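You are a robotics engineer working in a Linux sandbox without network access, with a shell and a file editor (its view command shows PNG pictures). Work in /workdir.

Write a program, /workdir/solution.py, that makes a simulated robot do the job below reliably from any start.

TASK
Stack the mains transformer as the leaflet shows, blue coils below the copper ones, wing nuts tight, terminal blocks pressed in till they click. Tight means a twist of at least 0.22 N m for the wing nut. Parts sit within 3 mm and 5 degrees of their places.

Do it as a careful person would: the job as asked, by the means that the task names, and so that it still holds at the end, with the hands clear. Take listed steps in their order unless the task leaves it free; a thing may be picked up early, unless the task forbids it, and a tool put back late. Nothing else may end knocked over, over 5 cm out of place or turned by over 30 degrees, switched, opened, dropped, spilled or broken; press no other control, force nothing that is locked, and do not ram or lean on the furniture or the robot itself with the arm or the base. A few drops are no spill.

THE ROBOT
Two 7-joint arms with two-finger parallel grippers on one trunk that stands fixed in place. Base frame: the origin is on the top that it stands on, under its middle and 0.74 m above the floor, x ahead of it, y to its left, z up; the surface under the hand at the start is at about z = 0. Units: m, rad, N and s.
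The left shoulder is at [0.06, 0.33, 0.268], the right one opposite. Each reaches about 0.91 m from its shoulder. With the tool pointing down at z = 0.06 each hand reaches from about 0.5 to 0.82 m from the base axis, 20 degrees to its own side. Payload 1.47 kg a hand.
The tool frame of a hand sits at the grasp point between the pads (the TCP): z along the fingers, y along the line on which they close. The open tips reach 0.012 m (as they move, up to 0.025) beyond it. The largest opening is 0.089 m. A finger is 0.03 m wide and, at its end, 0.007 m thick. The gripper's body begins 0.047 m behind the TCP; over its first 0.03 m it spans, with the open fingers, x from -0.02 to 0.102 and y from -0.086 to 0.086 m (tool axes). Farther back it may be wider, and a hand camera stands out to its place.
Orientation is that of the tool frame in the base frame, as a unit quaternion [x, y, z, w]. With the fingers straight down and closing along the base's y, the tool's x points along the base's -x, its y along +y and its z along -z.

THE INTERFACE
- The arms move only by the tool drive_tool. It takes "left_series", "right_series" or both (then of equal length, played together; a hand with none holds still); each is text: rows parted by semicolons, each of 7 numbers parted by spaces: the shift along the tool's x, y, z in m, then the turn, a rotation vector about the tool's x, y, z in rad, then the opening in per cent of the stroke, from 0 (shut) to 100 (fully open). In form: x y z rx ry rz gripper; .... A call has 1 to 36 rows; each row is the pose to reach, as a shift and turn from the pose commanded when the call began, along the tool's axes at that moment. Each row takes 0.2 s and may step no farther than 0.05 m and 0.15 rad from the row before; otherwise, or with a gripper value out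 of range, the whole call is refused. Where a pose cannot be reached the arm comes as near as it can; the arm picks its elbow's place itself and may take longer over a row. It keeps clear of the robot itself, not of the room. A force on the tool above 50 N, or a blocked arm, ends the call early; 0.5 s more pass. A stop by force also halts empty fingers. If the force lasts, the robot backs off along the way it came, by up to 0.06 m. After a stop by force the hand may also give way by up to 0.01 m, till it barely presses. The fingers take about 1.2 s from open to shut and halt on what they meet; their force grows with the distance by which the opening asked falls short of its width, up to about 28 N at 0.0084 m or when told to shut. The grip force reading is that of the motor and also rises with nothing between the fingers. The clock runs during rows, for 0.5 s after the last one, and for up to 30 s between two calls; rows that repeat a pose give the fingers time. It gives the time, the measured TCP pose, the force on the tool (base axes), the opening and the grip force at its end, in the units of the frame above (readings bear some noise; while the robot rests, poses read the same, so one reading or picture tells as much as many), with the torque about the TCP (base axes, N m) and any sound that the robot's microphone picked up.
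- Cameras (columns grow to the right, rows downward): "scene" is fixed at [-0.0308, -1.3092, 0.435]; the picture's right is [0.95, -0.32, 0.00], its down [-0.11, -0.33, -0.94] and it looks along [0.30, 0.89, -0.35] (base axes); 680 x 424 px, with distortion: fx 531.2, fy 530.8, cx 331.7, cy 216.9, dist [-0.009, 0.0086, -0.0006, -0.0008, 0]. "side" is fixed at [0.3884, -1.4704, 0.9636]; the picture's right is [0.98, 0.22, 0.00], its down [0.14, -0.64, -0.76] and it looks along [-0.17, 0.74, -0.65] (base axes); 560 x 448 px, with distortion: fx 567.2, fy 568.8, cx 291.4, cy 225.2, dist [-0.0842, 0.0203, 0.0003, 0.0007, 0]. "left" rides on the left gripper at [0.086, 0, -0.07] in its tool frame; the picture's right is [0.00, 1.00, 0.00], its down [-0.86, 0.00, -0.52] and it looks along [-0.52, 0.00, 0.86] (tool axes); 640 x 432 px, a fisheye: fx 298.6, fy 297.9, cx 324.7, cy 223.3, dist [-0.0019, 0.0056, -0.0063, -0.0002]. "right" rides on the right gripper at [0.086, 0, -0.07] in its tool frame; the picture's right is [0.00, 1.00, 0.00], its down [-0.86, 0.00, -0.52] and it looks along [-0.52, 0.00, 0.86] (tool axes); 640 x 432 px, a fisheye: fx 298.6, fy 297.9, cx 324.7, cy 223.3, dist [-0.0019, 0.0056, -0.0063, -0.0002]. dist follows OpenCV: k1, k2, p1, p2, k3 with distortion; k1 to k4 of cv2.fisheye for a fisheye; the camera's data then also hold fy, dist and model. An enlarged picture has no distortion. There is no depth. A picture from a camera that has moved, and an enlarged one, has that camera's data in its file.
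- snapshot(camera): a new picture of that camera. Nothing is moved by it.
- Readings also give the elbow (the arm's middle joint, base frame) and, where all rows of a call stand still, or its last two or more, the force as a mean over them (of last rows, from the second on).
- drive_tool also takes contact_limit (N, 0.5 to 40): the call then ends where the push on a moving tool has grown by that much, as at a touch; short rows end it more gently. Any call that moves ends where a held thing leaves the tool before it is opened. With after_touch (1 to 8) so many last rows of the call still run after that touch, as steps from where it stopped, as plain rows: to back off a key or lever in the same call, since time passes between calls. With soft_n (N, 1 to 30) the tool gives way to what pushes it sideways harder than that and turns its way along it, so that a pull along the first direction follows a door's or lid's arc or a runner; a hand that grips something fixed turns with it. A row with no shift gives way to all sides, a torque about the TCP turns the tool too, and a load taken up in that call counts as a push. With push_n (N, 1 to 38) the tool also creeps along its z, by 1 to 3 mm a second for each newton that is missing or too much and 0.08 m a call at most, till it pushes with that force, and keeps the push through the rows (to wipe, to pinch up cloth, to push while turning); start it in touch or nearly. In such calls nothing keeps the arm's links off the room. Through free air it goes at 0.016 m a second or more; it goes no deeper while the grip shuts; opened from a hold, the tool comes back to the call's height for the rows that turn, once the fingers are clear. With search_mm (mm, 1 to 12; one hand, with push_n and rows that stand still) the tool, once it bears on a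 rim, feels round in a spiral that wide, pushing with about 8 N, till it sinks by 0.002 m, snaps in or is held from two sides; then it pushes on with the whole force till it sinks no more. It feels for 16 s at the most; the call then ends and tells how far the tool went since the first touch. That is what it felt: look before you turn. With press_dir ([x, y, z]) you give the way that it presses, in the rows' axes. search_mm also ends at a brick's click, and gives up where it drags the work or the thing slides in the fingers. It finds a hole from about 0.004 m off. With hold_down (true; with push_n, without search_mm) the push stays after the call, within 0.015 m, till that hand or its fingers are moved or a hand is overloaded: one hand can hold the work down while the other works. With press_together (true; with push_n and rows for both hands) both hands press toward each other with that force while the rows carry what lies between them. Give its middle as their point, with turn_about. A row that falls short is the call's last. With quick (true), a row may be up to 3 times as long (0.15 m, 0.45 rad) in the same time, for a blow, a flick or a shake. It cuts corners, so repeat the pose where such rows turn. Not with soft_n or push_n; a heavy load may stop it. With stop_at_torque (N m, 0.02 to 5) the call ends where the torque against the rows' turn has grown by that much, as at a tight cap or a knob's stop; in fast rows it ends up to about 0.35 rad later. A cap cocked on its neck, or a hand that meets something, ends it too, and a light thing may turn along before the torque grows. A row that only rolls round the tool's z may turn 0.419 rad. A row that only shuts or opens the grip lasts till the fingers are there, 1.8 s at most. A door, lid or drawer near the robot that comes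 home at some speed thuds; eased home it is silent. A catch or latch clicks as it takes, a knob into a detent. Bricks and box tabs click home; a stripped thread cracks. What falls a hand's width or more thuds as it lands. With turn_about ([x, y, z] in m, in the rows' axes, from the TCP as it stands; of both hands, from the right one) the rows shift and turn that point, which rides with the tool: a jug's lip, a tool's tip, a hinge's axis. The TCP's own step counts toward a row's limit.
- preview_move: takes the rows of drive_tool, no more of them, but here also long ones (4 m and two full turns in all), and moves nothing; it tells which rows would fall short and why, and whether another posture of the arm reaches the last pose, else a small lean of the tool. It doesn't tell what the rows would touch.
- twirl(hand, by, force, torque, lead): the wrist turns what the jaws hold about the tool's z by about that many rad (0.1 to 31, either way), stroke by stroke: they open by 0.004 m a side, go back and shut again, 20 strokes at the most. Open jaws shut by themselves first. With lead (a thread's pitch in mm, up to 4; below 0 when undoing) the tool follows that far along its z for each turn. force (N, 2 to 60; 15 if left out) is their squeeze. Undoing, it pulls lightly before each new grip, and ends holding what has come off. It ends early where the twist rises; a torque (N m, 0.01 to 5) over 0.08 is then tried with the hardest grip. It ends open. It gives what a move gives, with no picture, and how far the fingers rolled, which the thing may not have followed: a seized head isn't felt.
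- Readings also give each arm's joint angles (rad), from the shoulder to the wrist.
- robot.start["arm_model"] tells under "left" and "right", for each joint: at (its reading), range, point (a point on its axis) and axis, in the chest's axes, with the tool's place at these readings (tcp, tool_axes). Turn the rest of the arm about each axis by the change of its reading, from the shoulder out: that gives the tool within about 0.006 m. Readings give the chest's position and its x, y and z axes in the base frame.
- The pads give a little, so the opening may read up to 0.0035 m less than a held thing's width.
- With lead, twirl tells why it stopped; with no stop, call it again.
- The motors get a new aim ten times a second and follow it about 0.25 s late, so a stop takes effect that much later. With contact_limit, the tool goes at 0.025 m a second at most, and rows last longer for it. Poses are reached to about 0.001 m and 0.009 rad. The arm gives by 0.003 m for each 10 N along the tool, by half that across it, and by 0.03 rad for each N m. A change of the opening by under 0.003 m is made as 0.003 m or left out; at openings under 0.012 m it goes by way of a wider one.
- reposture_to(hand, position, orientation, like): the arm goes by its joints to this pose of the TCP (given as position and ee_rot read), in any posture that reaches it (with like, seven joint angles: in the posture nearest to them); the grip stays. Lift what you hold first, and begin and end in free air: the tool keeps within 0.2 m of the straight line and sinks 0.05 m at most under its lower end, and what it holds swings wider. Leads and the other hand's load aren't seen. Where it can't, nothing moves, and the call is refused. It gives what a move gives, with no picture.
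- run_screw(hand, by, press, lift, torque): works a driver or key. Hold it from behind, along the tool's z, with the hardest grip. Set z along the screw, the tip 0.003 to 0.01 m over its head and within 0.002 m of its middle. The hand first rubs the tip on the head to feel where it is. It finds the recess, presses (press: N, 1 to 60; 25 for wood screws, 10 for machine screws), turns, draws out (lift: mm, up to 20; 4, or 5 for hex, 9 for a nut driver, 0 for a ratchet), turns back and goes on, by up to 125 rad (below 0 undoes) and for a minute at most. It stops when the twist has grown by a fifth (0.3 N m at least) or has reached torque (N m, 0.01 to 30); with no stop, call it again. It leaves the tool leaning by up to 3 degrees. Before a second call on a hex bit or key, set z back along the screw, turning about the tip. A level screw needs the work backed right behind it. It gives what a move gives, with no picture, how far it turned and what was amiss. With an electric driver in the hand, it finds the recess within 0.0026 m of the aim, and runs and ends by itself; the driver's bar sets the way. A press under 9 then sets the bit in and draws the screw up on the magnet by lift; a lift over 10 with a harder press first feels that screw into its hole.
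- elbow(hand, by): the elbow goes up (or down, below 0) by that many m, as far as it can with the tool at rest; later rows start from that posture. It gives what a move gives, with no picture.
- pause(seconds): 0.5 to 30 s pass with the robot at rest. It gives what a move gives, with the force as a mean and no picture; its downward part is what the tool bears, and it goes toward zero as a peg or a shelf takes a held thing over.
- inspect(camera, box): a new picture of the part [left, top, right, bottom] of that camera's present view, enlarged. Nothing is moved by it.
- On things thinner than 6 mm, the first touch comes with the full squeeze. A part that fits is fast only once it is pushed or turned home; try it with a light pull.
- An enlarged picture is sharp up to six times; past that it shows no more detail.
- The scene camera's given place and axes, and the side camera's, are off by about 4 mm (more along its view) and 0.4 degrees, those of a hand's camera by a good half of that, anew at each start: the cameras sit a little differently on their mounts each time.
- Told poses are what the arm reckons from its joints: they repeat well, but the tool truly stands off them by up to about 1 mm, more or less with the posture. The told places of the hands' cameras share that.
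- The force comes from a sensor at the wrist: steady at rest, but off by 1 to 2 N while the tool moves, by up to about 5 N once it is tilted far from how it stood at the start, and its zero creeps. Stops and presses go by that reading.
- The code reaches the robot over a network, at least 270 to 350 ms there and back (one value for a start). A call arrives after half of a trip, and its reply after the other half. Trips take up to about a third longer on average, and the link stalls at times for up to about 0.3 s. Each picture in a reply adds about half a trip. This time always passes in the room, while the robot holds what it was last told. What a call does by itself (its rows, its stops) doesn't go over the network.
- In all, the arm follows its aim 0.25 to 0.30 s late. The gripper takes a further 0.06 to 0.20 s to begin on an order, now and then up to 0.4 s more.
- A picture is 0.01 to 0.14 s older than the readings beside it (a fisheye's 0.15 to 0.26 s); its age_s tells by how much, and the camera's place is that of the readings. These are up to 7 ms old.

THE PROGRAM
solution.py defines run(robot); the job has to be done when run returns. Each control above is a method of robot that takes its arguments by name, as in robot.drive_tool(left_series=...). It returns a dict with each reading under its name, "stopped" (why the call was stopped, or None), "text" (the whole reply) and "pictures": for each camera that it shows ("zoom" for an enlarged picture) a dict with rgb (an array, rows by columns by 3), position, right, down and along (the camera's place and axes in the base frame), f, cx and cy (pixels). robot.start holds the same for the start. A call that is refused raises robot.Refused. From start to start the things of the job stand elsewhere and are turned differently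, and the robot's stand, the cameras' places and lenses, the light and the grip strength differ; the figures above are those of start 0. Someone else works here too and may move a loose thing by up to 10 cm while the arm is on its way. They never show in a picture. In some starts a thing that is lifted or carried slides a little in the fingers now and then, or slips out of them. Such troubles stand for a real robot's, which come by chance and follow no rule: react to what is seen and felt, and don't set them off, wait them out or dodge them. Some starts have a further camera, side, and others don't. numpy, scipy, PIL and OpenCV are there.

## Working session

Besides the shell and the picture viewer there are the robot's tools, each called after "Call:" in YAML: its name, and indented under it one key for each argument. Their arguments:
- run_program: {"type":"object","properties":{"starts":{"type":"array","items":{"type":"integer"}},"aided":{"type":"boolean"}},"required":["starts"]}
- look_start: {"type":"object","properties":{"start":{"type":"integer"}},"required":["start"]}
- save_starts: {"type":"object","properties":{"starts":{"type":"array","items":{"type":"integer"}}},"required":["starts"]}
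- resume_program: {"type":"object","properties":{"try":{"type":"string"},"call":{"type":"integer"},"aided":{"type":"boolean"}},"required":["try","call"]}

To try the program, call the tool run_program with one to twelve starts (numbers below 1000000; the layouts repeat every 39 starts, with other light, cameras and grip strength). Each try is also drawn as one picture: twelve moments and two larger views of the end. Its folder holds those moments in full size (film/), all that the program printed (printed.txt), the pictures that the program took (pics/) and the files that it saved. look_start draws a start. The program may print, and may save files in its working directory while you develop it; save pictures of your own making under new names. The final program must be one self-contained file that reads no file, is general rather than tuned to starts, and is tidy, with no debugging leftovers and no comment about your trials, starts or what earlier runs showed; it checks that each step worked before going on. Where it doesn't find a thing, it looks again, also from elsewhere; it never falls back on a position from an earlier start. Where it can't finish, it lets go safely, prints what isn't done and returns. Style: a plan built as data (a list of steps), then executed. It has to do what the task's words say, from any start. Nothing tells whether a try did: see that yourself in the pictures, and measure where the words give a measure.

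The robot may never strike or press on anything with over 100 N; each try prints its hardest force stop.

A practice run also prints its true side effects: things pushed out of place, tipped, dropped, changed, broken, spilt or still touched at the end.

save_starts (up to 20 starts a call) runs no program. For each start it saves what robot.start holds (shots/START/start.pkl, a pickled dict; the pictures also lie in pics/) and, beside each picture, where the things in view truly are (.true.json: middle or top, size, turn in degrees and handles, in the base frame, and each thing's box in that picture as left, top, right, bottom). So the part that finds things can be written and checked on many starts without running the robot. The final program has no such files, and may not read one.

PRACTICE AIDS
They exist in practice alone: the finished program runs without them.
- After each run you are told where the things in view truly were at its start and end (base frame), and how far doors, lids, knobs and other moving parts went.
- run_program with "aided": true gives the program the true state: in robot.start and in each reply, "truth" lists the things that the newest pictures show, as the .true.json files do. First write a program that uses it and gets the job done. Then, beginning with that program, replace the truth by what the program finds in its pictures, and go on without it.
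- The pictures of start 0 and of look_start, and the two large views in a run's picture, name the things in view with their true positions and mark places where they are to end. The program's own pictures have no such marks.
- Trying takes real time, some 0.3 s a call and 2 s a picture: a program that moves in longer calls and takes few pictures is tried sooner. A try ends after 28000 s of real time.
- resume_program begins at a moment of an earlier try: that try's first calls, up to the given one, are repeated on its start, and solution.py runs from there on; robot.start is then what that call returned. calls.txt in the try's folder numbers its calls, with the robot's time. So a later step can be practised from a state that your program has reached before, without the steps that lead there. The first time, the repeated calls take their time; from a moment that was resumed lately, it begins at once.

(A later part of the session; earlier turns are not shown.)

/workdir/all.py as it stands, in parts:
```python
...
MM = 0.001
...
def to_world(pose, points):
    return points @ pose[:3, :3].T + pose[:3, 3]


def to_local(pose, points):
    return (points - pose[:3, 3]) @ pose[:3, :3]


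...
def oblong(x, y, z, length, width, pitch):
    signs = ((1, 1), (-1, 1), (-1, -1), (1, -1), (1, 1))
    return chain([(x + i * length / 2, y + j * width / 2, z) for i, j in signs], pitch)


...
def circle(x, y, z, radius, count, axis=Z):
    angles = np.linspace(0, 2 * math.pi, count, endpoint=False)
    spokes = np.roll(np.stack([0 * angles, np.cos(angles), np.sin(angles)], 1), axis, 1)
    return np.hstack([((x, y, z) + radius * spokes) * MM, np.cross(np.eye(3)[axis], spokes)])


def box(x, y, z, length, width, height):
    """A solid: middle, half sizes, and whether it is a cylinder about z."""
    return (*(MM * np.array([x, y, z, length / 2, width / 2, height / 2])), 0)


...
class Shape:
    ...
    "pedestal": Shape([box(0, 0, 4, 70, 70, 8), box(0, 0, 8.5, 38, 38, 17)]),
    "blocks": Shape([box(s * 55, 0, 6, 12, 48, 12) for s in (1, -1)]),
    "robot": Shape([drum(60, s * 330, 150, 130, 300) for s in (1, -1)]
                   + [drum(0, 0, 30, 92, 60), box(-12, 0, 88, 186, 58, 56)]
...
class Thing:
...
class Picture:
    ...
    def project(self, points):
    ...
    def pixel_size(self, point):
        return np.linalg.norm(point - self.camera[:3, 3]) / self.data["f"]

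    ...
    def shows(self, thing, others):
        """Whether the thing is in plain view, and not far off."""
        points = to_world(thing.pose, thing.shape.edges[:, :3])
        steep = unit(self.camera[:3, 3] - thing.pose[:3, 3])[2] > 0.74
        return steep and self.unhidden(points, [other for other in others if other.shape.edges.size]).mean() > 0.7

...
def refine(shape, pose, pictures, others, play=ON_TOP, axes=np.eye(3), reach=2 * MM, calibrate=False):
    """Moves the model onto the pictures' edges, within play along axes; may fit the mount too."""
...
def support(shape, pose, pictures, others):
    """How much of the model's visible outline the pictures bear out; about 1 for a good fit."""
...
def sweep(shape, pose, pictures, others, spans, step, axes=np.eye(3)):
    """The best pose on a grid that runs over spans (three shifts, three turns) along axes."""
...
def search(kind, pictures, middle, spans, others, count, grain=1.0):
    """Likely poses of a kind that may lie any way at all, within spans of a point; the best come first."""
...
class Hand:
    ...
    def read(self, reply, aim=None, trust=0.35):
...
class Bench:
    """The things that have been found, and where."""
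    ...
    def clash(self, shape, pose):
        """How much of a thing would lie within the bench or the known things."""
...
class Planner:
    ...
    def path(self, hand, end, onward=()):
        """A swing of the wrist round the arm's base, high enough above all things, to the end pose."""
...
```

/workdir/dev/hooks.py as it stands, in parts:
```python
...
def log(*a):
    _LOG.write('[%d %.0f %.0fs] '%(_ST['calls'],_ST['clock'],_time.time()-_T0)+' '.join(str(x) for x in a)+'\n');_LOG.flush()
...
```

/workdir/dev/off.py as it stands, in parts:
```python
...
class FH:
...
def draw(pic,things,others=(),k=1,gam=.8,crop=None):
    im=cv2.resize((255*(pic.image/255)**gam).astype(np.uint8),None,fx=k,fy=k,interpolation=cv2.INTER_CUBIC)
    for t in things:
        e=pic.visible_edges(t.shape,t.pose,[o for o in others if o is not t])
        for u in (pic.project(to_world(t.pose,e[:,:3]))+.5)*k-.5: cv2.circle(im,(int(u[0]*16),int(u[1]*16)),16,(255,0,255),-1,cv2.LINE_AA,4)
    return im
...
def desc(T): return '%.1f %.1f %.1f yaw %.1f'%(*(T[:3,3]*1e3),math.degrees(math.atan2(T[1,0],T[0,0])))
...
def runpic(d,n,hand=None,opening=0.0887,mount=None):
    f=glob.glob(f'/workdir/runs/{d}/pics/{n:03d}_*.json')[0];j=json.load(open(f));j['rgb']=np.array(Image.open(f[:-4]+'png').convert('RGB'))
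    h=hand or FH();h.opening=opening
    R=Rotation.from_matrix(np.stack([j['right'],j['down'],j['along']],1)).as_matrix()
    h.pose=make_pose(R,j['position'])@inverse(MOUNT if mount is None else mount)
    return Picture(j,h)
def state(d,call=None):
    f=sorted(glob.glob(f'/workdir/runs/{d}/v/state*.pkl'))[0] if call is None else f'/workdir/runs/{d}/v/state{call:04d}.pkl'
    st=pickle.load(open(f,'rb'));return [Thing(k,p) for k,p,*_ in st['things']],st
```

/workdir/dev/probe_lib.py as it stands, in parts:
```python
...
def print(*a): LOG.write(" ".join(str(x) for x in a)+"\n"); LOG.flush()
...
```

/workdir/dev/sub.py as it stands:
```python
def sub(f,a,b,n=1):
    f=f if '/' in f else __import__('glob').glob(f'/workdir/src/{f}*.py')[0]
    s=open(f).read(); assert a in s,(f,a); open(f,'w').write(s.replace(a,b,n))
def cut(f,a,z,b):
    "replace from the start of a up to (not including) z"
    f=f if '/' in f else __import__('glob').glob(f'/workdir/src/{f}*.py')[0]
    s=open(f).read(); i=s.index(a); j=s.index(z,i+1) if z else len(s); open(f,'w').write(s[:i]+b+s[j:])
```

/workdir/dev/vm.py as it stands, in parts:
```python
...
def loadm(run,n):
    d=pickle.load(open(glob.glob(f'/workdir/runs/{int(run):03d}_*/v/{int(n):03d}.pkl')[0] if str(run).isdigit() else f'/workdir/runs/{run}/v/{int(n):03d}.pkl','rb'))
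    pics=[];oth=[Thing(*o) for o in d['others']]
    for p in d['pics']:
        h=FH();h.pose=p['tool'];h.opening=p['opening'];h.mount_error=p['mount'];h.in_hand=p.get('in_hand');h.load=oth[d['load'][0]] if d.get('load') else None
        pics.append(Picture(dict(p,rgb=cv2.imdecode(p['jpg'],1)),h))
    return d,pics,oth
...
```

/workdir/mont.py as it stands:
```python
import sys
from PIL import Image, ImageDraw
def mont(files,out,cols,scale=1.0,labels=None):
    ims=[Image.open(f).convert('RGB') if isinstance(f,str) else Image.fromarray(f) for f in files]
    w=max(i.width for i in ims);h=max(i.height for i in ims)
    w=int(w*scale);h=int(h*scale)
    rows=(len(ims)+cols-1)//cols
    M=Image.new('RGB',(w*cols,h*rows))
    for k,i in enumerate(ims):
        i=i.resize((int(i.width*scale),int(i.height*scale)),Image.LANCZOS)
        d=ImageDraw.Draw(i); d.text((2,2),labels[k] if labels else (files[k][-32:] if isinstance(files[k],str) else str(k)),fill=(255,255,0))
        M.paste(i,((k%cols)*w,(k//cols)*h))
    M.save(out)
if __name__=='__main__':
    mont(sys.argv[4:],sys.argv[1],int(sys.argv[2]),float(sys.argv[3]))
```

```bash
cd /workdir && cat dev/vm.py | head -30; python3 dev/vm.py 039_start1 113 118 && python3 - <<'E'
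exec(open('/workdir/dev/off.py').read())
T,st=state('039_start1',745)
print([(t.kind,desc(t.pose)) for t in T if t.kind in('blocks','pedestal','board','nut')])
E
```

```text
from off import *
def loadm(run,n):
    d=pickle.load(open(glob.glob(f'/workdir/runs/{int(run):03d}_*/v/{int(n):03d}.pkl')[0] if str(run).isdigit() else f'/workdir/runs/{run}/v/{int(n):03d}.pkl','rb'))
    pics=[];oth=[Thing(*o) for o in d['others']]
    for p in d['pics']:
        h=FH();h.pose=p['tool'];h.opening=p['opening'];h.mount_error=p['mount'];h.in_hand=p.get('in_hand');h.load=oth[d['load'][0]] if d.get('load') else None
        pics.append(Picture(dict(p,rgb=cv2.imdecode(p['jpg'],1)),h))
    return d,pics,oth
if __name__=='__main__':
    ims=[]
    for n in sys.argv[2:]:
        d,pics,oth=loadm(sys.argv[1],n)
        ims+=[draw(p,[Thing(d['kind'],d['after'])],oth) for p in pics]
    mont(ims,'/workdir/pics/m1.png',min(3,len(ims)),.8 if len(ims)>2 else 1)
[('board', '308.9 -426.7 -0.0 yaw -92.3'), ('blocks', '215.8 -107.9 0.0 yaw 74.3'), ('pedestal', '447.0 31.8 0.0 yaw 63.4'), ('pedestal', '372.2 68.8 0.0 yaw 63.6'), ('pedestal', '410.3 -43.3 0.0 yaw 63.7'), ('pedestal', '334.6 -5.9 0.0 yaw 63.6'), ('nut', '460.8 -147.0 148.6 yaw -18.2'), ('nut', '180.0 -148.0 8.0 yaw -129.8')]
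```

```bash
cd /workdir && python3 - <<'E'
import sys;sys.path.append('/workdir/dev')
from vm import *
ims=[]
import glob
for n in (108,109,110):
    try:
        d,pics,oth=loadm('039_start1',n);print(n,d['kind'],len(pics))
    except Exception as e: print(e)
import re
L=[l for l in open('/workdir/runs/039_start1/log.txt') if 'SEARCH#' in l or 'LOCATE#' in l];print(L)
n=int(re.search(r'SEARCH#(\d+)',L[0]).group(1))
d,pics,oth=loadm('039_start1',n)
B=[t for t in oth if t.kind=='blocks'][0]
ims=[]
for p in pics[:4]:
    im=p.image.astype(np.uint8).copy()
    pts=np.vstack([oblong(s*55,0,12,12,48,3) for s in(1,-1)])[:,:3]
    uv=p.project(to_world(B.pose,pts))
    c=uv.mean(0).astype(int);r=130
    for u in uv: cv2.circle(im,(int(u[0]*16),int(u[1]*16)),12,(255,0,255),-1,cv2.LINE_AA,4)
    im=cv2.getRectSubPix(im,(2*r,2*r),tuple(map(float,c)));ims.append(cv2.resize(im,None,fx=2,fy=2))
mont(ims,'/workdir/pics/m1.png',2,1)
E
```

```text
108 core 2
109 nut 1
110 nut 1
['[643 1431 1321s] SEARCH#103 nut [ 222.81 -137.34  139.6 ] 4 views\n', '[652 1484 1549s] LOCATE#104 nut guess (183.3 -143.8 7.6 y-131.3 t14.2) -> (182.9 -143.6 8.0 y-131.1 t18.3) slant 0 s0.63 3 views 53s None\n', '[664 1524 1600s] LOCATE#105 nut guess (221.7 -136.9 57.2 y46.9 t32.4) -> (216.3 -135.3 61.8 y71.3 t30.3) slant 30 s0.20 4 views 34s None\n', '[683 1583 1709s] LOCATE#106 nut guess (208.1 -192.0 17.2 y-18.3 t36.0) -> (199.0 -183.2 23.9 y178.8 t29.7) slant 61 s0.15 5 views 89s None\n']
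```

View /workdir/pics/m1.png

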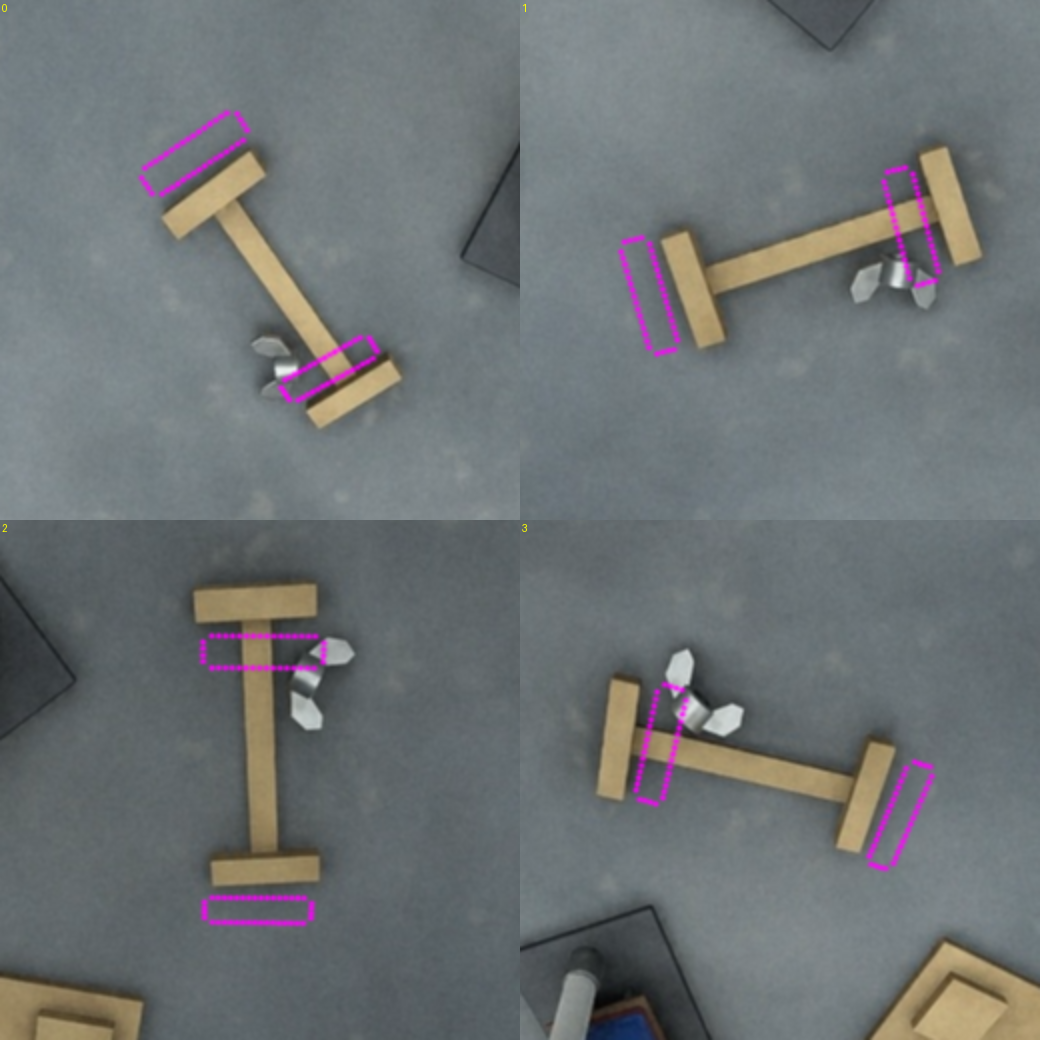

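```bash
cd /workdir && cat src/c_vision.py | sed -n 1,330p
```

```text
# ---------------------------------------------------------------- pictures and model fitting

EDGE_FLOOR = 3.0                    # grey levels a pixel at which an edge counts by half
SHARP = 0.9 * MM                    # the size of a pixel up to which small marks show
ON_TOP = np.array([5 * MM, 5 * MM, 0.05 * MM, 0.001, 0.001, 0.2])
LOOSE = np.array([5 * MM, 5 * MM, 3 * MM, 0.2, 0.2, 0.2])
AS_GRIPPED = np.array([1 * MM, 0.4 * MM, 0.15 * MM, 0.008, 0.008, 0.008])
# How a load may have moved between the pads, the likeliest first: the spans to sweep, and the play then left.
SLIDES = [((0, 0, 12 * MM, 0, 0, 0), (0.3 * MM, 0.4 * MM, 2 * MM, 0.008, 0.008, 0.008)),
          ((9 * MM, 0, 12 * MM, 0, 0, 0), (2 * MM, 0.4 * MM, 2 * MM, 0.008, 0.008, 0.008)),
          ((12 * MM, 0, 12 * MM, 0, 0.36, 0), (2 * MM, 0.4 * MM, 2 * MM, 0.012, 0.08, 0.012))]
MOUNT_PLAY = np.array([2.5 * MM] * 3 + [0.004] * 3)


def sample(image, pixels):
    flat = pixels.reshape(-1, 2).astype(np.float32)
    padded = np.pad(flat, ((0, -len(flat) % 1024), (0, 0))).reshape(-1, 1024, 2)
    values = cv2.remap(image, padded, None, cv2.INTER_LINEAR)
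    return values.reshape(-1, image.shape[2])[:len(flat)].reshape(*pixels.shape[:-1], -1)


def edge_field(image, blur):
    """Edge strength (0 to 1) times the cosine and sine of twice the edge's direction."""
    smooth = cv2.GaussianBlur(image, (0, 0), blur)
    gx, gy = (cv2.Sobel(smooth, cv2.CV_32F, *order) * (max(blur, 1.0) / 8) for order in ((1, 0), (0, 1)))
    xx, yy, xy = (gx * gx).mean(2), (gy * gy).mean(2), (gx * gy).mean(2)
    return np.dstack([yy - xx, -2 * xy]) / (xx + yy + EDGE_FLOOR ** 2)[..., None]


def doubled(directions):
    x, y = directions[..., 0], directions[..., 1]
    return np.stack([x * x - y * y, 2 * x * y], -1)


def colour_match(image, colour):
    """How well white-balanced pixels fit a named colour, from 0 to 1."""
    red, green, blue = np.moveaxis(np.log(image + 4), -1, 0)
    warm, leafy = red - blue, green - (red + blue) / 2
    margin = {
        "red": lambda: np.minimum(red - green - 0.45, -leafy - 0.15),
        "blue": lambda: np.minimum(-warm - 0.6, blue - green - 0.35),
        "green": lambda: leafy - 0.3,
        "wood": lambda: np.minimum(warm - 0.25, leafy + 0.05),
        "brown": lambda: np.minimum(warm - 0.25, leafy + 0.12),
        "copper": lambda: np.maximum(np.minimum(0.35 - np.hypot(warm - 0.08, 2 * leafy), green - 4.75),
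                                     np.minimum(warm - 1.0, leafy + 0.15)),
        "grey": lambda: 0.35 - np.hypot(warm, 2 * leafy),
    }[colour]()
    return np.clip(0.5 + margin / 0.2, 0, 1)


class Picture:
    """A picture of a hand's camera. The hand holds the correction of the camera's mount."""

    def __init__(self, data, hand):
        self.data, self.hand = data, hand
        self.tool, self.opening = hand.pose, hand.opening
        self.image = data["rgb"].astype(np.float32)
        axes = Rotation.from_matrix(np.stack([data["right"], data["down"], data["along"]], 1)).as_matrix()
        self.told_mount = inverse(self.tool) @ make_pose(axes, data["position"])
        self.cache = {}

    @property
    def camera(self):
        return self.tool @ self.hand.mount_error @ self.told_mount

    def project(self, points):
        data = self.data
        local = to_local(self.camera, points)
        if data.get("model") == "fisheye":
            off_axis = np.maximum(np.hypot(local[..., 0], local[..., 1]), 1e-9)
            angle = np.minimum(np.arctan2(off_axis, local[..., 2]), 1.3)
            scale = angle * np.polyval([*data["dist"][::-1], 1], angle ** 2) / off_axis
        else:
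            scale = 1 / np.maximum(local[..., 2], 1e-3)
        return local[..., :2] * scale[..., None] * (data["f"], data.get("fy", data["f"])) + (data["cx"], data["cy"])

    def inside(self, pixels):
        height, width = self.image.shape[:2]
        within = (pixels > 3).all(-1) & (pixels < (width - 4, height - 4)).all(-1)
        if self.data.get("model") == "fisheye":
            within &= np.linalg.norm(pixels - (self.data["cx"], self.data["cy"]), axis=-1) < self.data["f"]
        return within

    def footprint(self):
        """The part of the bench (x, y from and to) that the picture shows well."""
        ticks = np.arange(-0.4, 0.41, 0.02)
        points = np.array(list(itertools.product(ticks, ticks, [0.0]))) + self.camera[:3, 3] * (1, 1, 0)
        steep = unit(self.camera[:3, 3] - points)[:, 2] > 0.74
        points = points[self.inside(self.project(points)) & steep, :2]
        return np.concatenate([points.min(0, initial=9), points.max(0, initial=-9)])

    def pixel_size(self, point):
        return np.linalg.norm(point - self.camera[:3, 3]) / self.data["f"]

    def directions(self, points, tangents):
        pixels = self.project(points)
        return pixels, unit(self.project(points + 1e-4 * tangents) - pixels)

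    def filtered(self, function, blur):
        blur = 0.7 * 1.5 ** max(0, round(math.log(max(blur, 0.7) / 0.7, 1.5)))
        if (function, blur) not in self.cache:
            self.cache[function, blur] = function(self.image, blur)
        return self.cache[function, blur]

    def balanced(self, pixels, blur=0.0):
        """Colours at the pixels, with the cast of the picture's grey parts taken out."""
        if "cast" not in self.cache:
            colours = self.image[::4, ::4].reshape(-1, 3) + 1
            grey = colours[(colours.max(1) < 1.35 * colours.min(1)) & (colours.min(1) > 40)]
            self.cache["cast"] = np.median(grey / grey.mean(1, keepdims=True), 0) if len(grey) > 500 else 1
        image = self.filtered(blurred, blur) if blur else self.image
        return (sample(image, pixels) / self.cache["cast"]).astype(np.float32)

    def unhidden(self, points, others):
        eye = self.camera[:3, 3]
        sights = unit(points - eye)
        free = self.inside(self.project(points))
        free &= ~hidden_by(hand_solids(self.opening), to_local(self.tool, eye), to_local(self.tool, points), -0.8 * MM)
        for thing in others:
            pose = self.tool @ self.hand.in_hand if thing is self.hand.load else thing.pose
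            offset = pose[:3, 3] - eye
            near = free & (offset @ offset - (sights @ offset) ** 2 < (thing.shape.radius + 2 * MM) ** 2)
            if near.any():
                free[near] = ~hidden_by(thing.shape.solids, to_local(pose, eye), to_local(pose, points[near]), -0.8 * MM)
        return free

    def shows(self, thing, others):
        """Whether the thing is in plain view, and not far off."""
        points = to_world(thing.pose, thing.shape.edges[:, :3])
        steep = unit(self.camera[:3, 3] - thing.pose[:3, 3])[2] > 0.74
        return steep and self.unhidden(points, [other for other in others if other.shape.edges.size]).mean() > 0.7

    def explained(self, things):
        """A mask of the pixels that the hand and the things take up; of a board, only its rim."""
        mask = np.zeros(self.image.shape[:2], np.uint8)
        grid = np.array(list(itertools.product((-1, -0.5, 0, 0.5, 1), repeat=3)))
        solids = [(hand_solids(self.opening), self.tool)]
        for thing in things:
            if thing.kind == "board":
                rim = self.project(to_world(thing.pose, thing.shape.edges[:, :3]))
                for column, row in np.clip(rim, -99, 999).astype(int).tolist():
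                    cv2.circle(mask, (column, row), 3, 1, -1)
            elif thing.kind not in ("pedestal", "blocks"):
                solids.append((thing.shape.solids, thing.pose))
        for solid, pose in [(solid, pose) for group, pose in solids for solid in group]:
            points = to_world(pose, solid[:3] + grid * (solid[3:6] + 2 * MM))
            points = points[(points[:, 2] > -5 * MM) & (points[:, 2] < self.camera[2, 3] - 0.02)]
            if len(points):
                cv2.fillConvexPoly(mask, cv2.convexHull(np.clip(self.project(points), -999, 1999).astype(np.int32)), 1)
        return mask[..., None].astype(np.float32)

    def off_known_edges(self, things, width):
        """A mask that leaves out the edges of the things."""
        mask = np.ones(self.image.shape[:2], np.uint8)
        for thing in things:
            edges = self.visible_edges(thing.shape, thing.pose, [other for other in things if other is not thing])
            strokes = [self.project(to_world(thing.pose, edges[:, :3] + ahead * edges[:, 3:])) for ahead in (-width, width)]
            cv2.polylines(mask, np.stack(strokes, 1).astype(np.int32), False, 0,
                          max(1, round(width / self.pixel_size(thing.pose[:3, 3]))))
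        return mask[..., None].astype(np.float32)

    def visible_edges(self, shape, pose, others):
        eye = to_local(pose, self.camera[:3, 3])
        edges = shape.outline(eye)
        edges = edges[~hidden_by(shape.solids, eye, edges[:, :3], 0.45 * MM)]
        return edges[self.unhidden(to_world(pose, edges[:, :3]), others)]


def blurred(image, blur):
    return cv2.GaussianBlur(image, (0, 0), blur)


def nearest_edges(picture, points, tangents, reach):
    """For each model sample: the edge found across it, the way across, and whether there is one."""
    pixels, along = picture.directions(points, tangents)
    across = along[:, ::-1] * (-1, 1)
    span = max(1.5, reach / picture.pixel_size(points.mean(0)))
    step = max(0.5, span / 8)
    offsets = np.arange(-math.ceil(span / step) - 2, math.ceil(span / step) + 3) * step
    grid = (pixels[:, None, None] + offsets[:, None, None] * across[:, None, None]
            + np.arange(-2, 3)[:, None] * max(1.0, step) * along[:, None, None])
    profile = sample(picture.filtered(blurred, step), grid).mean(2)
    slope = np.sqrt(((profile[:, 2:] - profile[:, :-2]) ** 2).mean(2))
    before, peak, after = slope[:, :-2], slope[:, 1:-1], slope[:, 2:]
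    offsets = offsets[2:-2]
    merit = ((peak >= before) & (peak > after)) * peak / (peak + 12) * np.exp(-0.7 * (offsets / span) ** 2)
    best = (np.arange(len(points)), merit.argmax(1))
    fine = 0.5 * (before - after)[best] / np.minimum((before - 2 * peak + after)[best], -1e-6)
    found = (merit[best] > 0) & (peak[best] > 2.0)
    return pixels + across * (offsets[best[1]] + step * np.clip(fine, -1, 1))[:, None], across, found


def edge_equations(picture, shape, pose, others, reach):
    """Distances (m) from the model's edges to the seen ones, their points, and their gradients."""
    edges = picture.visible_edges(shape, pose, others)
    if len(edges) < 6:
        return np.zeros(0), np.zeros((0, 3)), np.zeros((0, 3))
    points = to_world(pose, edges[:, :3])
    seen, across, found = nearest_edges(picture, points, edges[:, 3:] @ pose[:3, :3].T, reach)
    pixels = picture.project(points)
    gradient = np.stack([((picture.project(points + 1e-5 * e) - pixels) * across).sum(1) for e in np.eye(3)], 1) / 1e-5
    scale = np.linalg.norm(gradient, axis=1)
    return (((seen - pixels) * across).sum(1) / scale)[found], points[found], (gradient / scale[:, None])[found]


def twist_rows(frame, points, gradient):
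    local = gradient @ frame[:3, :3]
    return np.hstack([local, np.cross(to_local(frame, points), local)])


def refine(shape, pose, pictures, others, play=ON_TOP, axes=np.eye(3), reach=2 * MM, calibrate=False):
    """Moves the model onto the pictures' edges, within play along axes; may fit the mount too."""
    start = make_pose(axes, pose[:3, 3])
    hand = pictures[0].hand
    play = np.concatenate([play, MOUNT_PLAY if calibrate else np.full(6, 1e-9)])
    twist = np.concatenate([np.zeros(6), to_twist(hand.mount_error) if calibrate else np.zeros(6)])
    body = inverse(start) @ pose
    for stage in np.repeat(np.geomspace(reach, min(reach, 0.45 * MM), 4), 2):
        normal, pull = np.diag(play ** -2.0), -twist * play ** -2.0
        for picture in pictures:
            miss, points, gradient = edge_equations(picture, shape, pose, others, stage)
            rows = np.hstack([twist_rows(make_pose(axes, pose[:3, 3]), points, gradient),
                              -twist_rows(picture.tool, points, gradient)])
            noise = max(stage / 3, 0.4 * picture.pixel_size(pose[:3, 3]))
            weights = 0.25 / (noise ** 2 + miss ** 2)
            normal += rows.T @ (rows * weights[:, None])
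            pull += rows.T @ (miss * weights)
        twist += play * np.linalg.solve(normal * np.outer(play, play), pull * play)
        pose = start @ from_twist(twist[:6]) @ body
        if calibrate:
            hand.mount_error = from_twist(twist[6:])
    return pose


def wrong_marks(shape, pose, picture, others):
    """For each mark in plain view, whether it is as green as the middle of its face and should not be, or the reverse."""
    marks = np.array(shape.marks).reshape(-1, 4)
    points, middles = to_world(pose, marks[:, :3] * MM), to_world(pose, marks[:, :3] * (0, MM, MM))
    facing = (unit(middles - pose[:3, 3]) * unit(picture.camera[:3, 3] - points)).sum(1) > 0.35
    at_mark, at_middle = np.log(picture.balanced(picture.project(np.array([points, middles]))) + 4) @ (-0.5, 1, -0.5)
    return ((at_mark > 0.55 * at_middle) != marks[:, 3])[facing & picture.unhidden(points, others)]


def support(shape, pose, pictures, others):
    """How much of the model's visible outline the pictures bear out; about 1 for a good fit."""
    votes, faults = [], []
    for picture in pictures:
        if shape.marks and picture.pixel_size(pose[:3, 3]) < SHARP:
            faults += list(wrong_marks(shape, pose, picture, others))
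        edges = picture.visible_edges(shape, pose, others)
        if len(edges):
            pixels, along = picture.directions(to_world(pose, edges[:, :3]), edges[:, 3:] @ pose[:3, :3].T)
            strengths = picture.filtered(edge_field, 0.2 * MM / picture.pixel_size(pose[:3, 3]))
            votes += list((sample(strengths, pixels) * doubled(along)).sum(1))
    return float(np.sum(votes) / max(len(votes), 30) / shape.crisp - 0.4 * np.sum(faults) / max(len(faults), 4))


def sweep(shape, pose, pictures, others, spans, step, axes=np.eye(3)):
    """The best pose on a grid that runs over spans (three shifts, three turns) along axes."""
    steps = [step] * 3 + [min(1.2 * step / shape.radius, 0.12)] * 3
    ticks = [np.arange(-round(span / s), round(span / s) + 1) * s for span, s in zip(spans, steps)]
    shifts = np.array(list(itertools.product(*ticks[:3]))) @ axes.T
    best = (-1.0, pose)
    for angles in itertools.product(*ticks[3:]):
        turned = make_pose(Rotation.from_rotvec(axes @ angles).as_matrix() @ pose[:3, :3], pose[:3, 3])
        total, count = np.zeros(len(shifts)), 0
        for picture in pictures:
            edges = picture.visible_edges(shape, turned, others)
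            edges = edges[::1 + len(edges) // 150]
            if len(edges):
                points = to_world(turned, edges[:, :3])
                along = picture.directions(points, edges[:, 3:] @ turned[:3, :3].T)[1]
                strengths = picture.filtered(edge_field, 0.4 * step / picture.pixel_size(pose[:3, 3]))
                total += (sample(strengths, picture.project(points + shifts[:, None])) * doubled(along)).sum((1, 2))
                count += len(edges)
        scores = total / max(count, 30)
        if scores.max() > best[0]:
            best = (scores.max(), shift(*shifts[scores.argmax()]) @ turned)
    return best[1]


def fit_mount(thing, pictures, others):
    """Fits the thing and the camera's mount together, starting from where each view alone puts the thing."""
    shape, hand, rows, sides = thing.shape, pictures[0].hand, [np.eye(6)[2:] * [[9], [0.1], [0.1], [0.1]]], [np.zeros(4)]
    hand.mount_error = np.eye(4)
    for picture in pictures:
        pose = sweep(shape, thing.pose, [picture], others, (16 * MM, 16 * MM, 0, 0, 0, 0.04), 2 * MM)
        pose = refine(shape, pose, [picture], others, reach=3 * MM)
        if support(shape, pose, [picture], others) > 0.5:
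            sight = unit(pose[:3, 3] - picture.camera[:3, 3])
            across = np.eye(3) - np.outer(sight, sight)
            rows.append(across @ np.hstack([np.eye(3), -picture.tool[:3, :3]]))
            sides.append(across @ (pose - thing.pose)[:3, 3])
    shifts = np.linalg.lstsq(np.vstack(rows), np.concatenate(sides), rcond=None)[0]
    hand.mount_error = shift(*shifts[3:])
    return refine(shape, shift(*shifts[:2]) @ thing.pose, pictures, others, reach=4 * MM, calibrate=True)


def axes_along(closing, way):
    """Axes with z along way, and y as near to the closing axis as can be."""
    across = unit(np.cross(closing, way))
    return np.stack([across, np.cross(way, across), way], 1)


def fit_load(shape, gripped, picture, others):
    """The pose of a part between the fingers, its support, and whether it has slid. One picture tells
    its distance poorly, so that is left as it was gripped unless a slide fits plainly better."""
    closing, sight = picture.tool[:3, Y], unit(gripped[:3, 3] - picture.camera[:3, 3])
    held = refine(shape, gripped, [picture], others, AS_GRIPPED, axes_along(closing, sight), reach=1.5 * MM)
    best, axes = (held, support(shape, held, [picture], others), False), axes_along(closing, way_up(picture.tool))
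    for spans, play in SLIDES:
        if best[1] < 0.95:
            pose = sweep(shape, gripped, [picture], others, spans, 1.1 * MM, axes)
            pose = refine(shape, pose, [picture], others, np.array(play), axes, reach=1.5 * MM)
            score = support(shape, pose, [picture], others)
            best = (pose, score, True) if score > best[1] + 0.13 else best
    return best


def face_colour(shape, pose, picture, others):
    """How well the colour of the thing's upper face fits."""
    spots, level = shape.face.points, shape.face.level
    points = to_world(pose @ inverse(shape.rests[0].pose), np.c_[spots, np.full(len(spots), level)])
    votes = colour_match(picture.balanced(picture.project(points)), shape.colour)[picture.unhidden(points, others)]
    return float(votes.sum() / max(len(votes), 1))


def body_colour(shape, pose, pictures, others):
    """How well the colour within the thing's outline fits."""
```

```bash
cd /workdir && cp -r src src_039b 2>/dev/null; cat dev/t37.py; python3 - <<'E'
import sys;sys.path.append('dev')
from sub import *
sub('b','''    "blocks": Shape([box(s * 55, 0, 6, 12, 48, 12) for s in (1, -1)]),
''','''    "blocks": Shape([box(s * 55, 0, 6, 12, 48, 12) for s in (1, -1)] + [box(0, 0, 2, 98, 12, 4)],
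                    [oblong(s * 55, 0, 12, 12, 48, 1.5) for s in (1, -1)]),
''')
E
cat > dev/t42.py <<'E'
import sys;sys.path.append('/workdir/dev')
from vm import *
ims=[]
for d in sys.argv[1:]:
    T,st=state(d);B=[t for t in T if t.kind=='blocks'][0];bar=[t for t in T if t.kind=='bar'][0]
    fs=sorted(glob.glob(f'/workdir/runs/{d}/pics/*_left.json')+glob.glob(f'/workdir/runs/{d}/pics/*_right.json'))
    pics=[]
    for f in fs:
        n=int(f.split('/')[-1].split('_')[0])
        if 0<n<60:
            h=FH();h.mount_error=st['mount']['left' if 'left' in f else 'right'][0];pics.append(runpic(d,n,h))
    oth=[t for t in T if t is not B];v=[p for p in pics if p.shows(bar,[t for t in oth if t is not bar])]
    pose=sweep(B.shape,B.pose,v,oth,(30*MM,0,0,0,0,0),1.5*MM,B.pose[:3,:3]);pose=refine(B.shape,pose,v,oth)
    print(d,len(v),to_local(B.pose,pose[:3,3])*1e3,'%.2f'%support(B.shape,pose,v,oth))
    p=v[0];im=draw(p,[Thing('blocks',pose)],oth,3);c=p.project(pose[:3,3])*3
    ims.append(cv2.getRectSubPix(im,(400,400),tuple(map(float,c))))
mont(ims,'/workdir/pics/m1.png',3,1)
E
python3 dev/t42.py 039_start1 039_start4 039_start5 039_start7 039_start8 039_start13
```

```text
from off import *
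import multiprocessing as mp,re
def one(d):
    things,st=state(d);hands={n:FH() for n in('left','right')};pics=[]
    for n in hands: hands[n].mount_error=st['mount'][n][0]
    fs=[f for f in sorted(glob.glob(f'/workdir/runs/{d}/pics/*.json')) if not f.split('/')[-1].startswith('000')]
    for f in fs:
        if 'zoom' in f: break
        pics.append(runpic(d,int(f.split('/')[-1].split('_')[0]),hands['left' if 'left' in f else 'right']))
    b=Bench();t0=time.time();b.find_core(pics);old=[t for t in things if t.kind=='leaflet'][0];L=b.things[-1]
    o=[d+' %d pics %.0fs leaflet %s was %s s%.2f'%(len(pics),time.time()-t0,desc(L.pose),desc(old.pose),support(L.shape,L.pose,pics,[]))]
    b.things+=[t for t in things if t.kind not in('nut','terminal','robot','core','leaflet')]
    b.find_kit(['terminal','nut'],pics)
    for k in('terminal','nut'):
        o.append('   '+k[:3]+' '+'; '.join('%.0f %.0f %.0f s%.2f%s'%(*t.pose[:3,3]*1e3,t.score,'' if any(gap_between(t.pose,u.pose)<.006 and u.kind==k for u in things) else ' NEW') for t in b.of_kind(k))+' | missed '+'; '.join('%.0f %.0f %.0f'%(*u.pose[:3,3]*1e3,) for u in things if u.kind==k and not any(gap_between(t.pose,u.pose)<.006 for t in b.of_kind(k))))
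    return o[0]+'\n'+o[1]+o[2]
if __name__=='__main__':
    for o in mp.Pool(2).imap(one,sys.argv[1:]): print(o,flush=True)
039_start1 3 [ 0.33 -0.47 -0.  ] 0.74
039_start4 3 [-3.23  0.32 -0.  ] 0.58
039_start5 3 [-0.36 -0.79  0.  ] 0.57
039_start7 3 [ 0.4 -0.7 -0. ] 0.69
039_start8 3 [ 0.64 -0.57  0.  ] 0.56
039_start13 3 [ 0.09 -0.42 -0.  ] 0.66
```

```bash
cd /workdir && python3 - <<'E'
import sys;sys.path.append('dev')
from sub import *
sub('b',''' + [box(0, 0, 2, 98, 12, 4)],
                    [oblong(s * 55, 0, 12, 12, 48, 1.5) for s in (1, -1)]),
''',''' + [box(0, 0, 2, 98, 12, 4)]),
''')
E
grep -h "LOCATE#" runs/039_*/log.txt runs/038_*/log.txt | sed -E 's/^.*LOCATE#[0-9]+ //; s/guess.*-> //; s/views.*//' | sort | awk '{k=$1; for(i=1;i<=NF;i++) if($i ~ /^s-?[0-9]/) a[k]=a[k]" "substr($i,2)} END{for(k in a) print k,a[k]}' | cut -c1-900; for s in 8 19 15; do echo; grep "LEG nut\|TROUBLE\|LOCATE\|GUESSES\|SEARCH" runs/039_start$s/log.txt | tail -n 42 | head -n 24| cut -c1-150; done
```

```text
spacer  0.89 0.25 0.85 0.08 0.12 0.87 1.05 0.93 1.00 0.93 0.25 0.59 0.95 0.29 1.00 0.14 0.92 1.02 1.06 1.06 0.98 0.98 0.33 1.03 0.17 1.06 0.74 0.99
terminal  0.69 0.31
nut  0.14 0.12 0.80 0.63 0.08 0.17 0.17 0.78 0.15 0.33 0.29 0.20 0.75 0.05 0.09 0.16 0.15 0.31 0.53 0.83 0.27 0.80 0.89 0.13 0.33 0.13 0.26 0.34 0.24 0.21 0.20 0.11 0.23 0.84 0.24 0.31 0.16 0.86 0.18 0.81 0.69 0.02 0.27 0.75 0.79 0.21 0.70 0.19
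copper  1.03 1.06 1.06
sleeve  1.02 1.02
blue  0.99 0.94 0.94 0.95 1.00 1.03
bar  1.14

[605 1363 1262s] LEG nut (244.7 -363.5 8.0 y105.1 t0.0) right w39 (254.9 -360.7 29.7 h15 l-30) -> (385.0 7.3 167.1 h126 l60) last 37.5s
[624 1421 1285s] TROUBLE in swing : the nut slipped from the fingers
[638 1446 1296s] SEARCH#95 nut [ 366.71 -325.42   82.45] 4 views
[638 1446 1428s]   GUESSES ['253 -378 8 s0.81', '193 -491 7 s0.52', '238 -402 10 s0.30', '367 -327 81 s0.20']
[650 1502 1503s] LOCATE#96 nut guess (253.2 -377.9 7.7 y16.6 t17.5) -> (253.2 -378.4 8.0 y17.0 t18.3) slant 0 s0.83 4 views 58s None
[650 1502 1745s] LEG nut (253.2 -378.4 8.0 y17.0 t18.3) right w18 (267.9 -375.0 30.4 h-0 l-30) -> (294.7 -296.6 30.5 h-0 l-30) stop 241.7s
[668 1566 1817s] LEG nut (282.6 -303.4 8.0 y32.2 t18.3) left w38 (285.2 -307.6 25.2 h-58 l-0) -> (369.1 8.1 161.8 h78 l90) last 48.8s
[686 1624 1842s] TROUBLE in take : the fingers did not close on the nut
[686 1624 1924s] LEG nut (282.0 -304.6 8.0 y31.5 t18.3) right w38 (281.5 -303.8 28.4 h-59 l-15) -> (359.2 9.6 154.8 h48 l75) last 82.5s
[699 1675 1943s] TROUBLE in take : the nut is not where it was
[717 1711 1957s] SEARCH#112 nut [ 281.95 -304.61    8.05] 4 views
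[717 1711 2094s]   GUESSES ['271 -294 11 s0.75', '175 -479 5 s0.42', '285 -503 9 s0.34', '399 -476 -1 s0.13']
[730 1768 2160s] LOCATE#113 nut guess (270.7 -294.1 10.8 y-17.4 t1.8) -> (270.5 -293.8 10.5 y-17.5 t0.0) slant 0 s0.80 4 views 48s None
[730 1768 2163s] LEG nut (270.5 -293.8 10.5 y-17.5 t0.0) left w38 (270.5 -293.8 34.9 h-89 l-0) -> (372.7 25.7 180.7 h-36 l-0) last 3.7s
[745 1816 2180s] TROUBLE in deliver : the nut slipped from the fingers
[759 1842 2190s] SEARCH#120 nut [ 270.94 -294.03   50.31] 4 views
[759 1842 2289s]   GUESSES ['271 -291 12 s0.81', '253 -467 12 s0.50', '330 -463 5 s0.48', '399 -475 -1 s0.11']
[771 1897 2351s] LOCATE#121 nut guess (270.5 -291.3 11.8 y-132.7 t0.8) -> (270.6 -291.3 10.5 y-132.9 t0.0) slant 0 s0.89 4 views 45s None
[771 1897 2354s] LEG nut (270.6 -291.3 10.5 y-132.9 t0.0) left w38 (270.6 -291.3 34.9 h-25 l-0) -> (372.9 23.7 180.7 h-36 l0) last 2.5s
[791 1955 2379s] TROUBLE in put : the nut slipped from the fingers
[805 1978 2391s] SEARCH#131 nut [373.37  23.11 156.06] 4 views
[805 1978 2520s]   GUESSES ['209 88 9 s0.49', '373 24 155 s0.45', '277 132 6 s0.35', '283 163 12 s0.23']
[823 2047 2572s] LOCATE#132 nut guess (209.3 88.2 9.0 y166.4 t47.2) -> (210.4 88.3 16.6 y-69.5 t9.3) slant 64 s0.29 4 views 33s None
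[837 2097 2625s] LOCATE#133 nut guess (372.8 23.7 155.4 y-144.5 t0.9) -> (372.8 23.8 156.3 y-109.7 t0.0) slant 0 s0.31 4 views 38s None

[202 506 558s] TROUBLE in swing : the blue coil slipped from the fingers
[216 528 568s] SEARCH#18 blue coil [348.25 195.36  87.97] 4 views
[216 528 642s]   GUESSES ['330 229 14 s1.04', '348 196 38 s0.11']
[228 582 666s] LOCATE#19 blue coil guess (329.6 229.0 13.8 y-37.5 t0.1) -> (329.6 229.1 14.0 y52.5 t0.0) slant 0 s0.95 4 views 9s None
[535 1175 1088s] LEG nut (156.6 -250.1 8.0 y117.2 t0.0) right w39 (166.0 -245.2 29.7 h27 l-30) -> (449.0 -120.9 166.2 h-91 l60) last 25.7s
[644 1417 1442s] LEG nut (159.8 -459.5 8.0 y-91.9 t0.0) right w39 (155.7 -459.3 29.5 h178 l30) -> (480.0 -436.7 29.5 h90 l30) stop 101.8s
[665 1500 1524s] LEG nut (477.7 -442.3 8.0 y-174.4 t18.3) right w38 (477.2 -437.4 25.1 h96 l-0) -> (281.7 -123.9 160.8 h-72 l90) last 50.8s
[683 1563 1551s] TROUBLE in deliver : the nut slipped from the fingers
[701 1590 1563s] SEARCH#107 nut [ 478.22 -442.22   45.9 ] 4 views
[701 1590 1726s]   GUESSES ['480 -458 11 s0.81', '440 -326 3 s0.40', '522 -354 10 s0.28', '441 -278 12 s0.25']
[717 1649 1811s] LOCATE#108 nut guess (479.6 -458.2 10.9 y-118.2 t0.1) -> (479.6 -458.4 10.5 y-118.4 t0.0) slant 0 s0.79 4 views 68s None
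[733 1695 1916s] LOCATE#109 nut guess (439.9 -326.0 3.0 y130.0 t6.6) -> (440.8 -323.9 4.7 y128.0 t18.3) slant 0 s0.02 4 views 87s None
[749 1744 1992s] LOCATE#110 nut guess (522.3 -353.7 10.2 y91.7 t3.1) -> (522.1 -318.6 12.7 y-88.6 t8.8) slant 9 s0.19 4 views 62s None
[749 1744 1997s] LEG nut (479.6 -458.4 10.5 y-118.4 t0.0) right w38 (479.6 -458.4 34.9 h-10 l-0) -> (286.9 -140.0 180.9 h48 l-0) last 4.2s
[773 1810 2024s] TROUBLE in put : the nut slipped from the fingers
[792 1846 2041s] SEARCH#120 nut [ 287.24 -140.74  157.17] 4 views
[792 1846 2184s]   GUESSES ['287 -140 156 s0.37', '475 -124 140 s0.22', '459 -174 129 s0.14', '413 -318 3 s0.06']
[806 1903 2258s] LOCATE#121 nut guess (287.1 -140.0 156.0 y-62.5 t1.5) -> (287.0 -139.8 156.0 y-42.4 t0.0) slant 0 s0.33 4 views 59s None
[819 1950 2327s] LOCATE#122 nut guess (475.0 -124.2 140.3 y66.3 t32.9) -> (450.0 -115.6 116.5 y92.8 t31.7) slant 58 s0.27 4 views 55s None
[832 1999 2341s] SEARCH#123 nut [150.   -10.83   0.  ] 4 views
[832 1999 2433s]   GUESSES ['226 -132 18 s0.42', '266 -109 11 s0.36', '266 -144 14 s0.33', '213 -1 13 s0.32']
[855 2084 2457s] SEARCH#124 nut [ 150.   -270.83    0.  ] 5 views
[855 2084 2557s]   GUESSES ['241 -208 14 s0.38', '-31 -316 12 s0.37', '298 -144 150 s0.15', '227 -134 11 s0.12']
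[874 2150 2574s] SEARCH#125 nut [430.   -10.83   0.  ] 4 views

[133 330 453s] TROUBLE in take : the fingers did not close on the blue coil
[142 347 464s] TROUBLE in take : the blue coil is not where it was
[156 369 476s] SEARCH#15 blue coil [161.21 117.58  14.  ] 4 views
[156 369 513s]   GUESSES ['143 211 16 s1.09', '163 118 14 s-0.30']
[172 434 539s] LOCATE#16 blue coil guess (143.1 211.1 16.0 y11.1 t0.1) -> (141.0 210.4 14.0 y11.8 t0.0) slant 0 s0.99 4 views 6s None
[532 1174 1051s] LEG nut (231.5 -287.7 18.0 y-75.8 t0.0) left w39 (228.9 -288.4 38.4 h14 l-15) -> (262.3 26.4 28.4 h-150 l-15) stop 37.1s
[538 1225 1066s] TROUBLE in take : the nut lies a little differently
[538 1225 1126s] LEG nut (230.3 -293.4 18.0 y-75.3 t18.3) left w38 (219.7 -296.1 38.4 h15 l-15) -> (440.0 56.0 28.4 h-90 l-15) stop 60.3s
[546 1274 1141s] TROUBLE in take : the fingers did not close on the nut
[546 1274 1223s] LEG nut (230.0 -293.6 18.0 y-75.4 t18.3) left w38 (219.5 -296.4 38.4 h15 l-15) -> (440.0 56.0 28.4 h-90 l-15) stop 82.3s
[548 1305 1233s] TROUBLE in take : the nut is not where it was
[557 1323 1242s] SEARCH#96 nut [ 230.04 -293.63   18.  ] 3 views
[557 1323 1350s]   GUESSES ['250 -285 24 s0.56', '362 -386 28 s0.32', '230 -150 14 s0.30', '346 -151 150 s0.28']
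[566 1372 1369s] TROUBLE in swing : the left arm finds no way there
[584 1415 1500s] LOCATE#97 nut guess (249.6 -285.2 23.9 y-103.6 t14.7) -> (250.3 -285.5 20.5 y73.0 t0.0) slant 0 s0.53 6 views 110s None
[596 1471 1591s] LOCATE#98 nut guess (362.0 -386.0 28.1 y40.5 t25.0) -> (353.1 -393.8 19.1 y11.7 t41.3) slant 41 s0.23 4 views 76s None
[615 1532 1686s] LOCATE#99 nut guess (230.3 -150.3 13.7 y24.9 t41.8) -> (230.7 -148.1 17.4 y3.7 t27.8) slant 64 s0.15 4 views 75s None
[636 1606 1711s] SEARCH#100 nut [ 150.   -204.91    0.  ] 5 views
[636 1606 1929s]   GUESSES ['175 -36 23 s0.27', '225 -124 12 s0.24', '306 -149 12 s0.14', '180 -387 3 s0.09']
[648 1661 1946s] SEARCH#101 nut [ 150.   -464.91    0.  ] 4 views
[648 1661 2077s]   GUESSES ['191 -639 13 s0.44', '-17 -325 6 s0.28', '308 -614 14 s0.25', '250 -624 8 s0.25']
[662 1725 2095s] SEARCH#102 nut [ 430.   -204.91    0.  ] 4 views
[662 1725 2211s]   GUESSES ['244 -288 20 s0.53', '361 -23 104 s0.47', '236 -119 23 s0.41', '347 -131 117 s0.36']
[685 1814 2293s] LOCATE#103 nut guess (244.1 -288.2 20.4 y-73.6 t39.2) -> (225.3 -297.1 14.0 y-75.0 t44.3) slant 44 s0.16 5 views 56s None
```

```bash
cd /workdir && cat > dev/t43.py <<'E'
import sys;sys.path.append('/workdir/dev')
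from vm import *
ims=[]
for a in sys.argv[1:]:
    r,n=a.split(':');d,pics,oth=loadm(r,n);t=Thing(d['kind'],d['after']);b=Bench();b.things=oth
    print(a,['%.2f'%support(t.shape,t.pose,[p],oth) for p in pics],'clash %.2f'%b.clash(t.shape,t.pose),[round(p.pixel_size(t.pose[:3,3])*1e3,2) for p in pics])
    for p in pics[:4]:
        im=draw(p,[t],oth);c=p.project(t.pose[:3,3]);r=int(.03/p.pixel_size(t.pose[:3,3]))
        ims.append(cv2.resize(cv2.getRectSubPix(im,(2*r,2*r),tuple(map(float,c))),(320,320)))
mont(ims,'/workdir/pics/m1.png',4,1)
E
python3 dev/t43.py 039_start8:133 039_start19:121 039_start15:97
```

```text
039_start8:133 ['0.15', '0.23', '0.33', '0.60'] clash 0.00 [np.float64(0.18), np.float64(0.18), np.float64(0.18), np.float64(0.18)]
039_start19:121 ['0.28', '0.31', '0.24', '0.49'] clash 0.00 [np.float64(0.18), np.float64(0.18), np.float64(0.18), np.float64(0.18)]
039_start15:97 ['0.38', '0.10', '0.89', '0.71', '0.49', '0.20'] clash 0.00 [np.float64(0.2), np.float64(0.26), np.float64(0.2), np.float64(0.18), np.float64(0.19), np.float64(0.21)]
```

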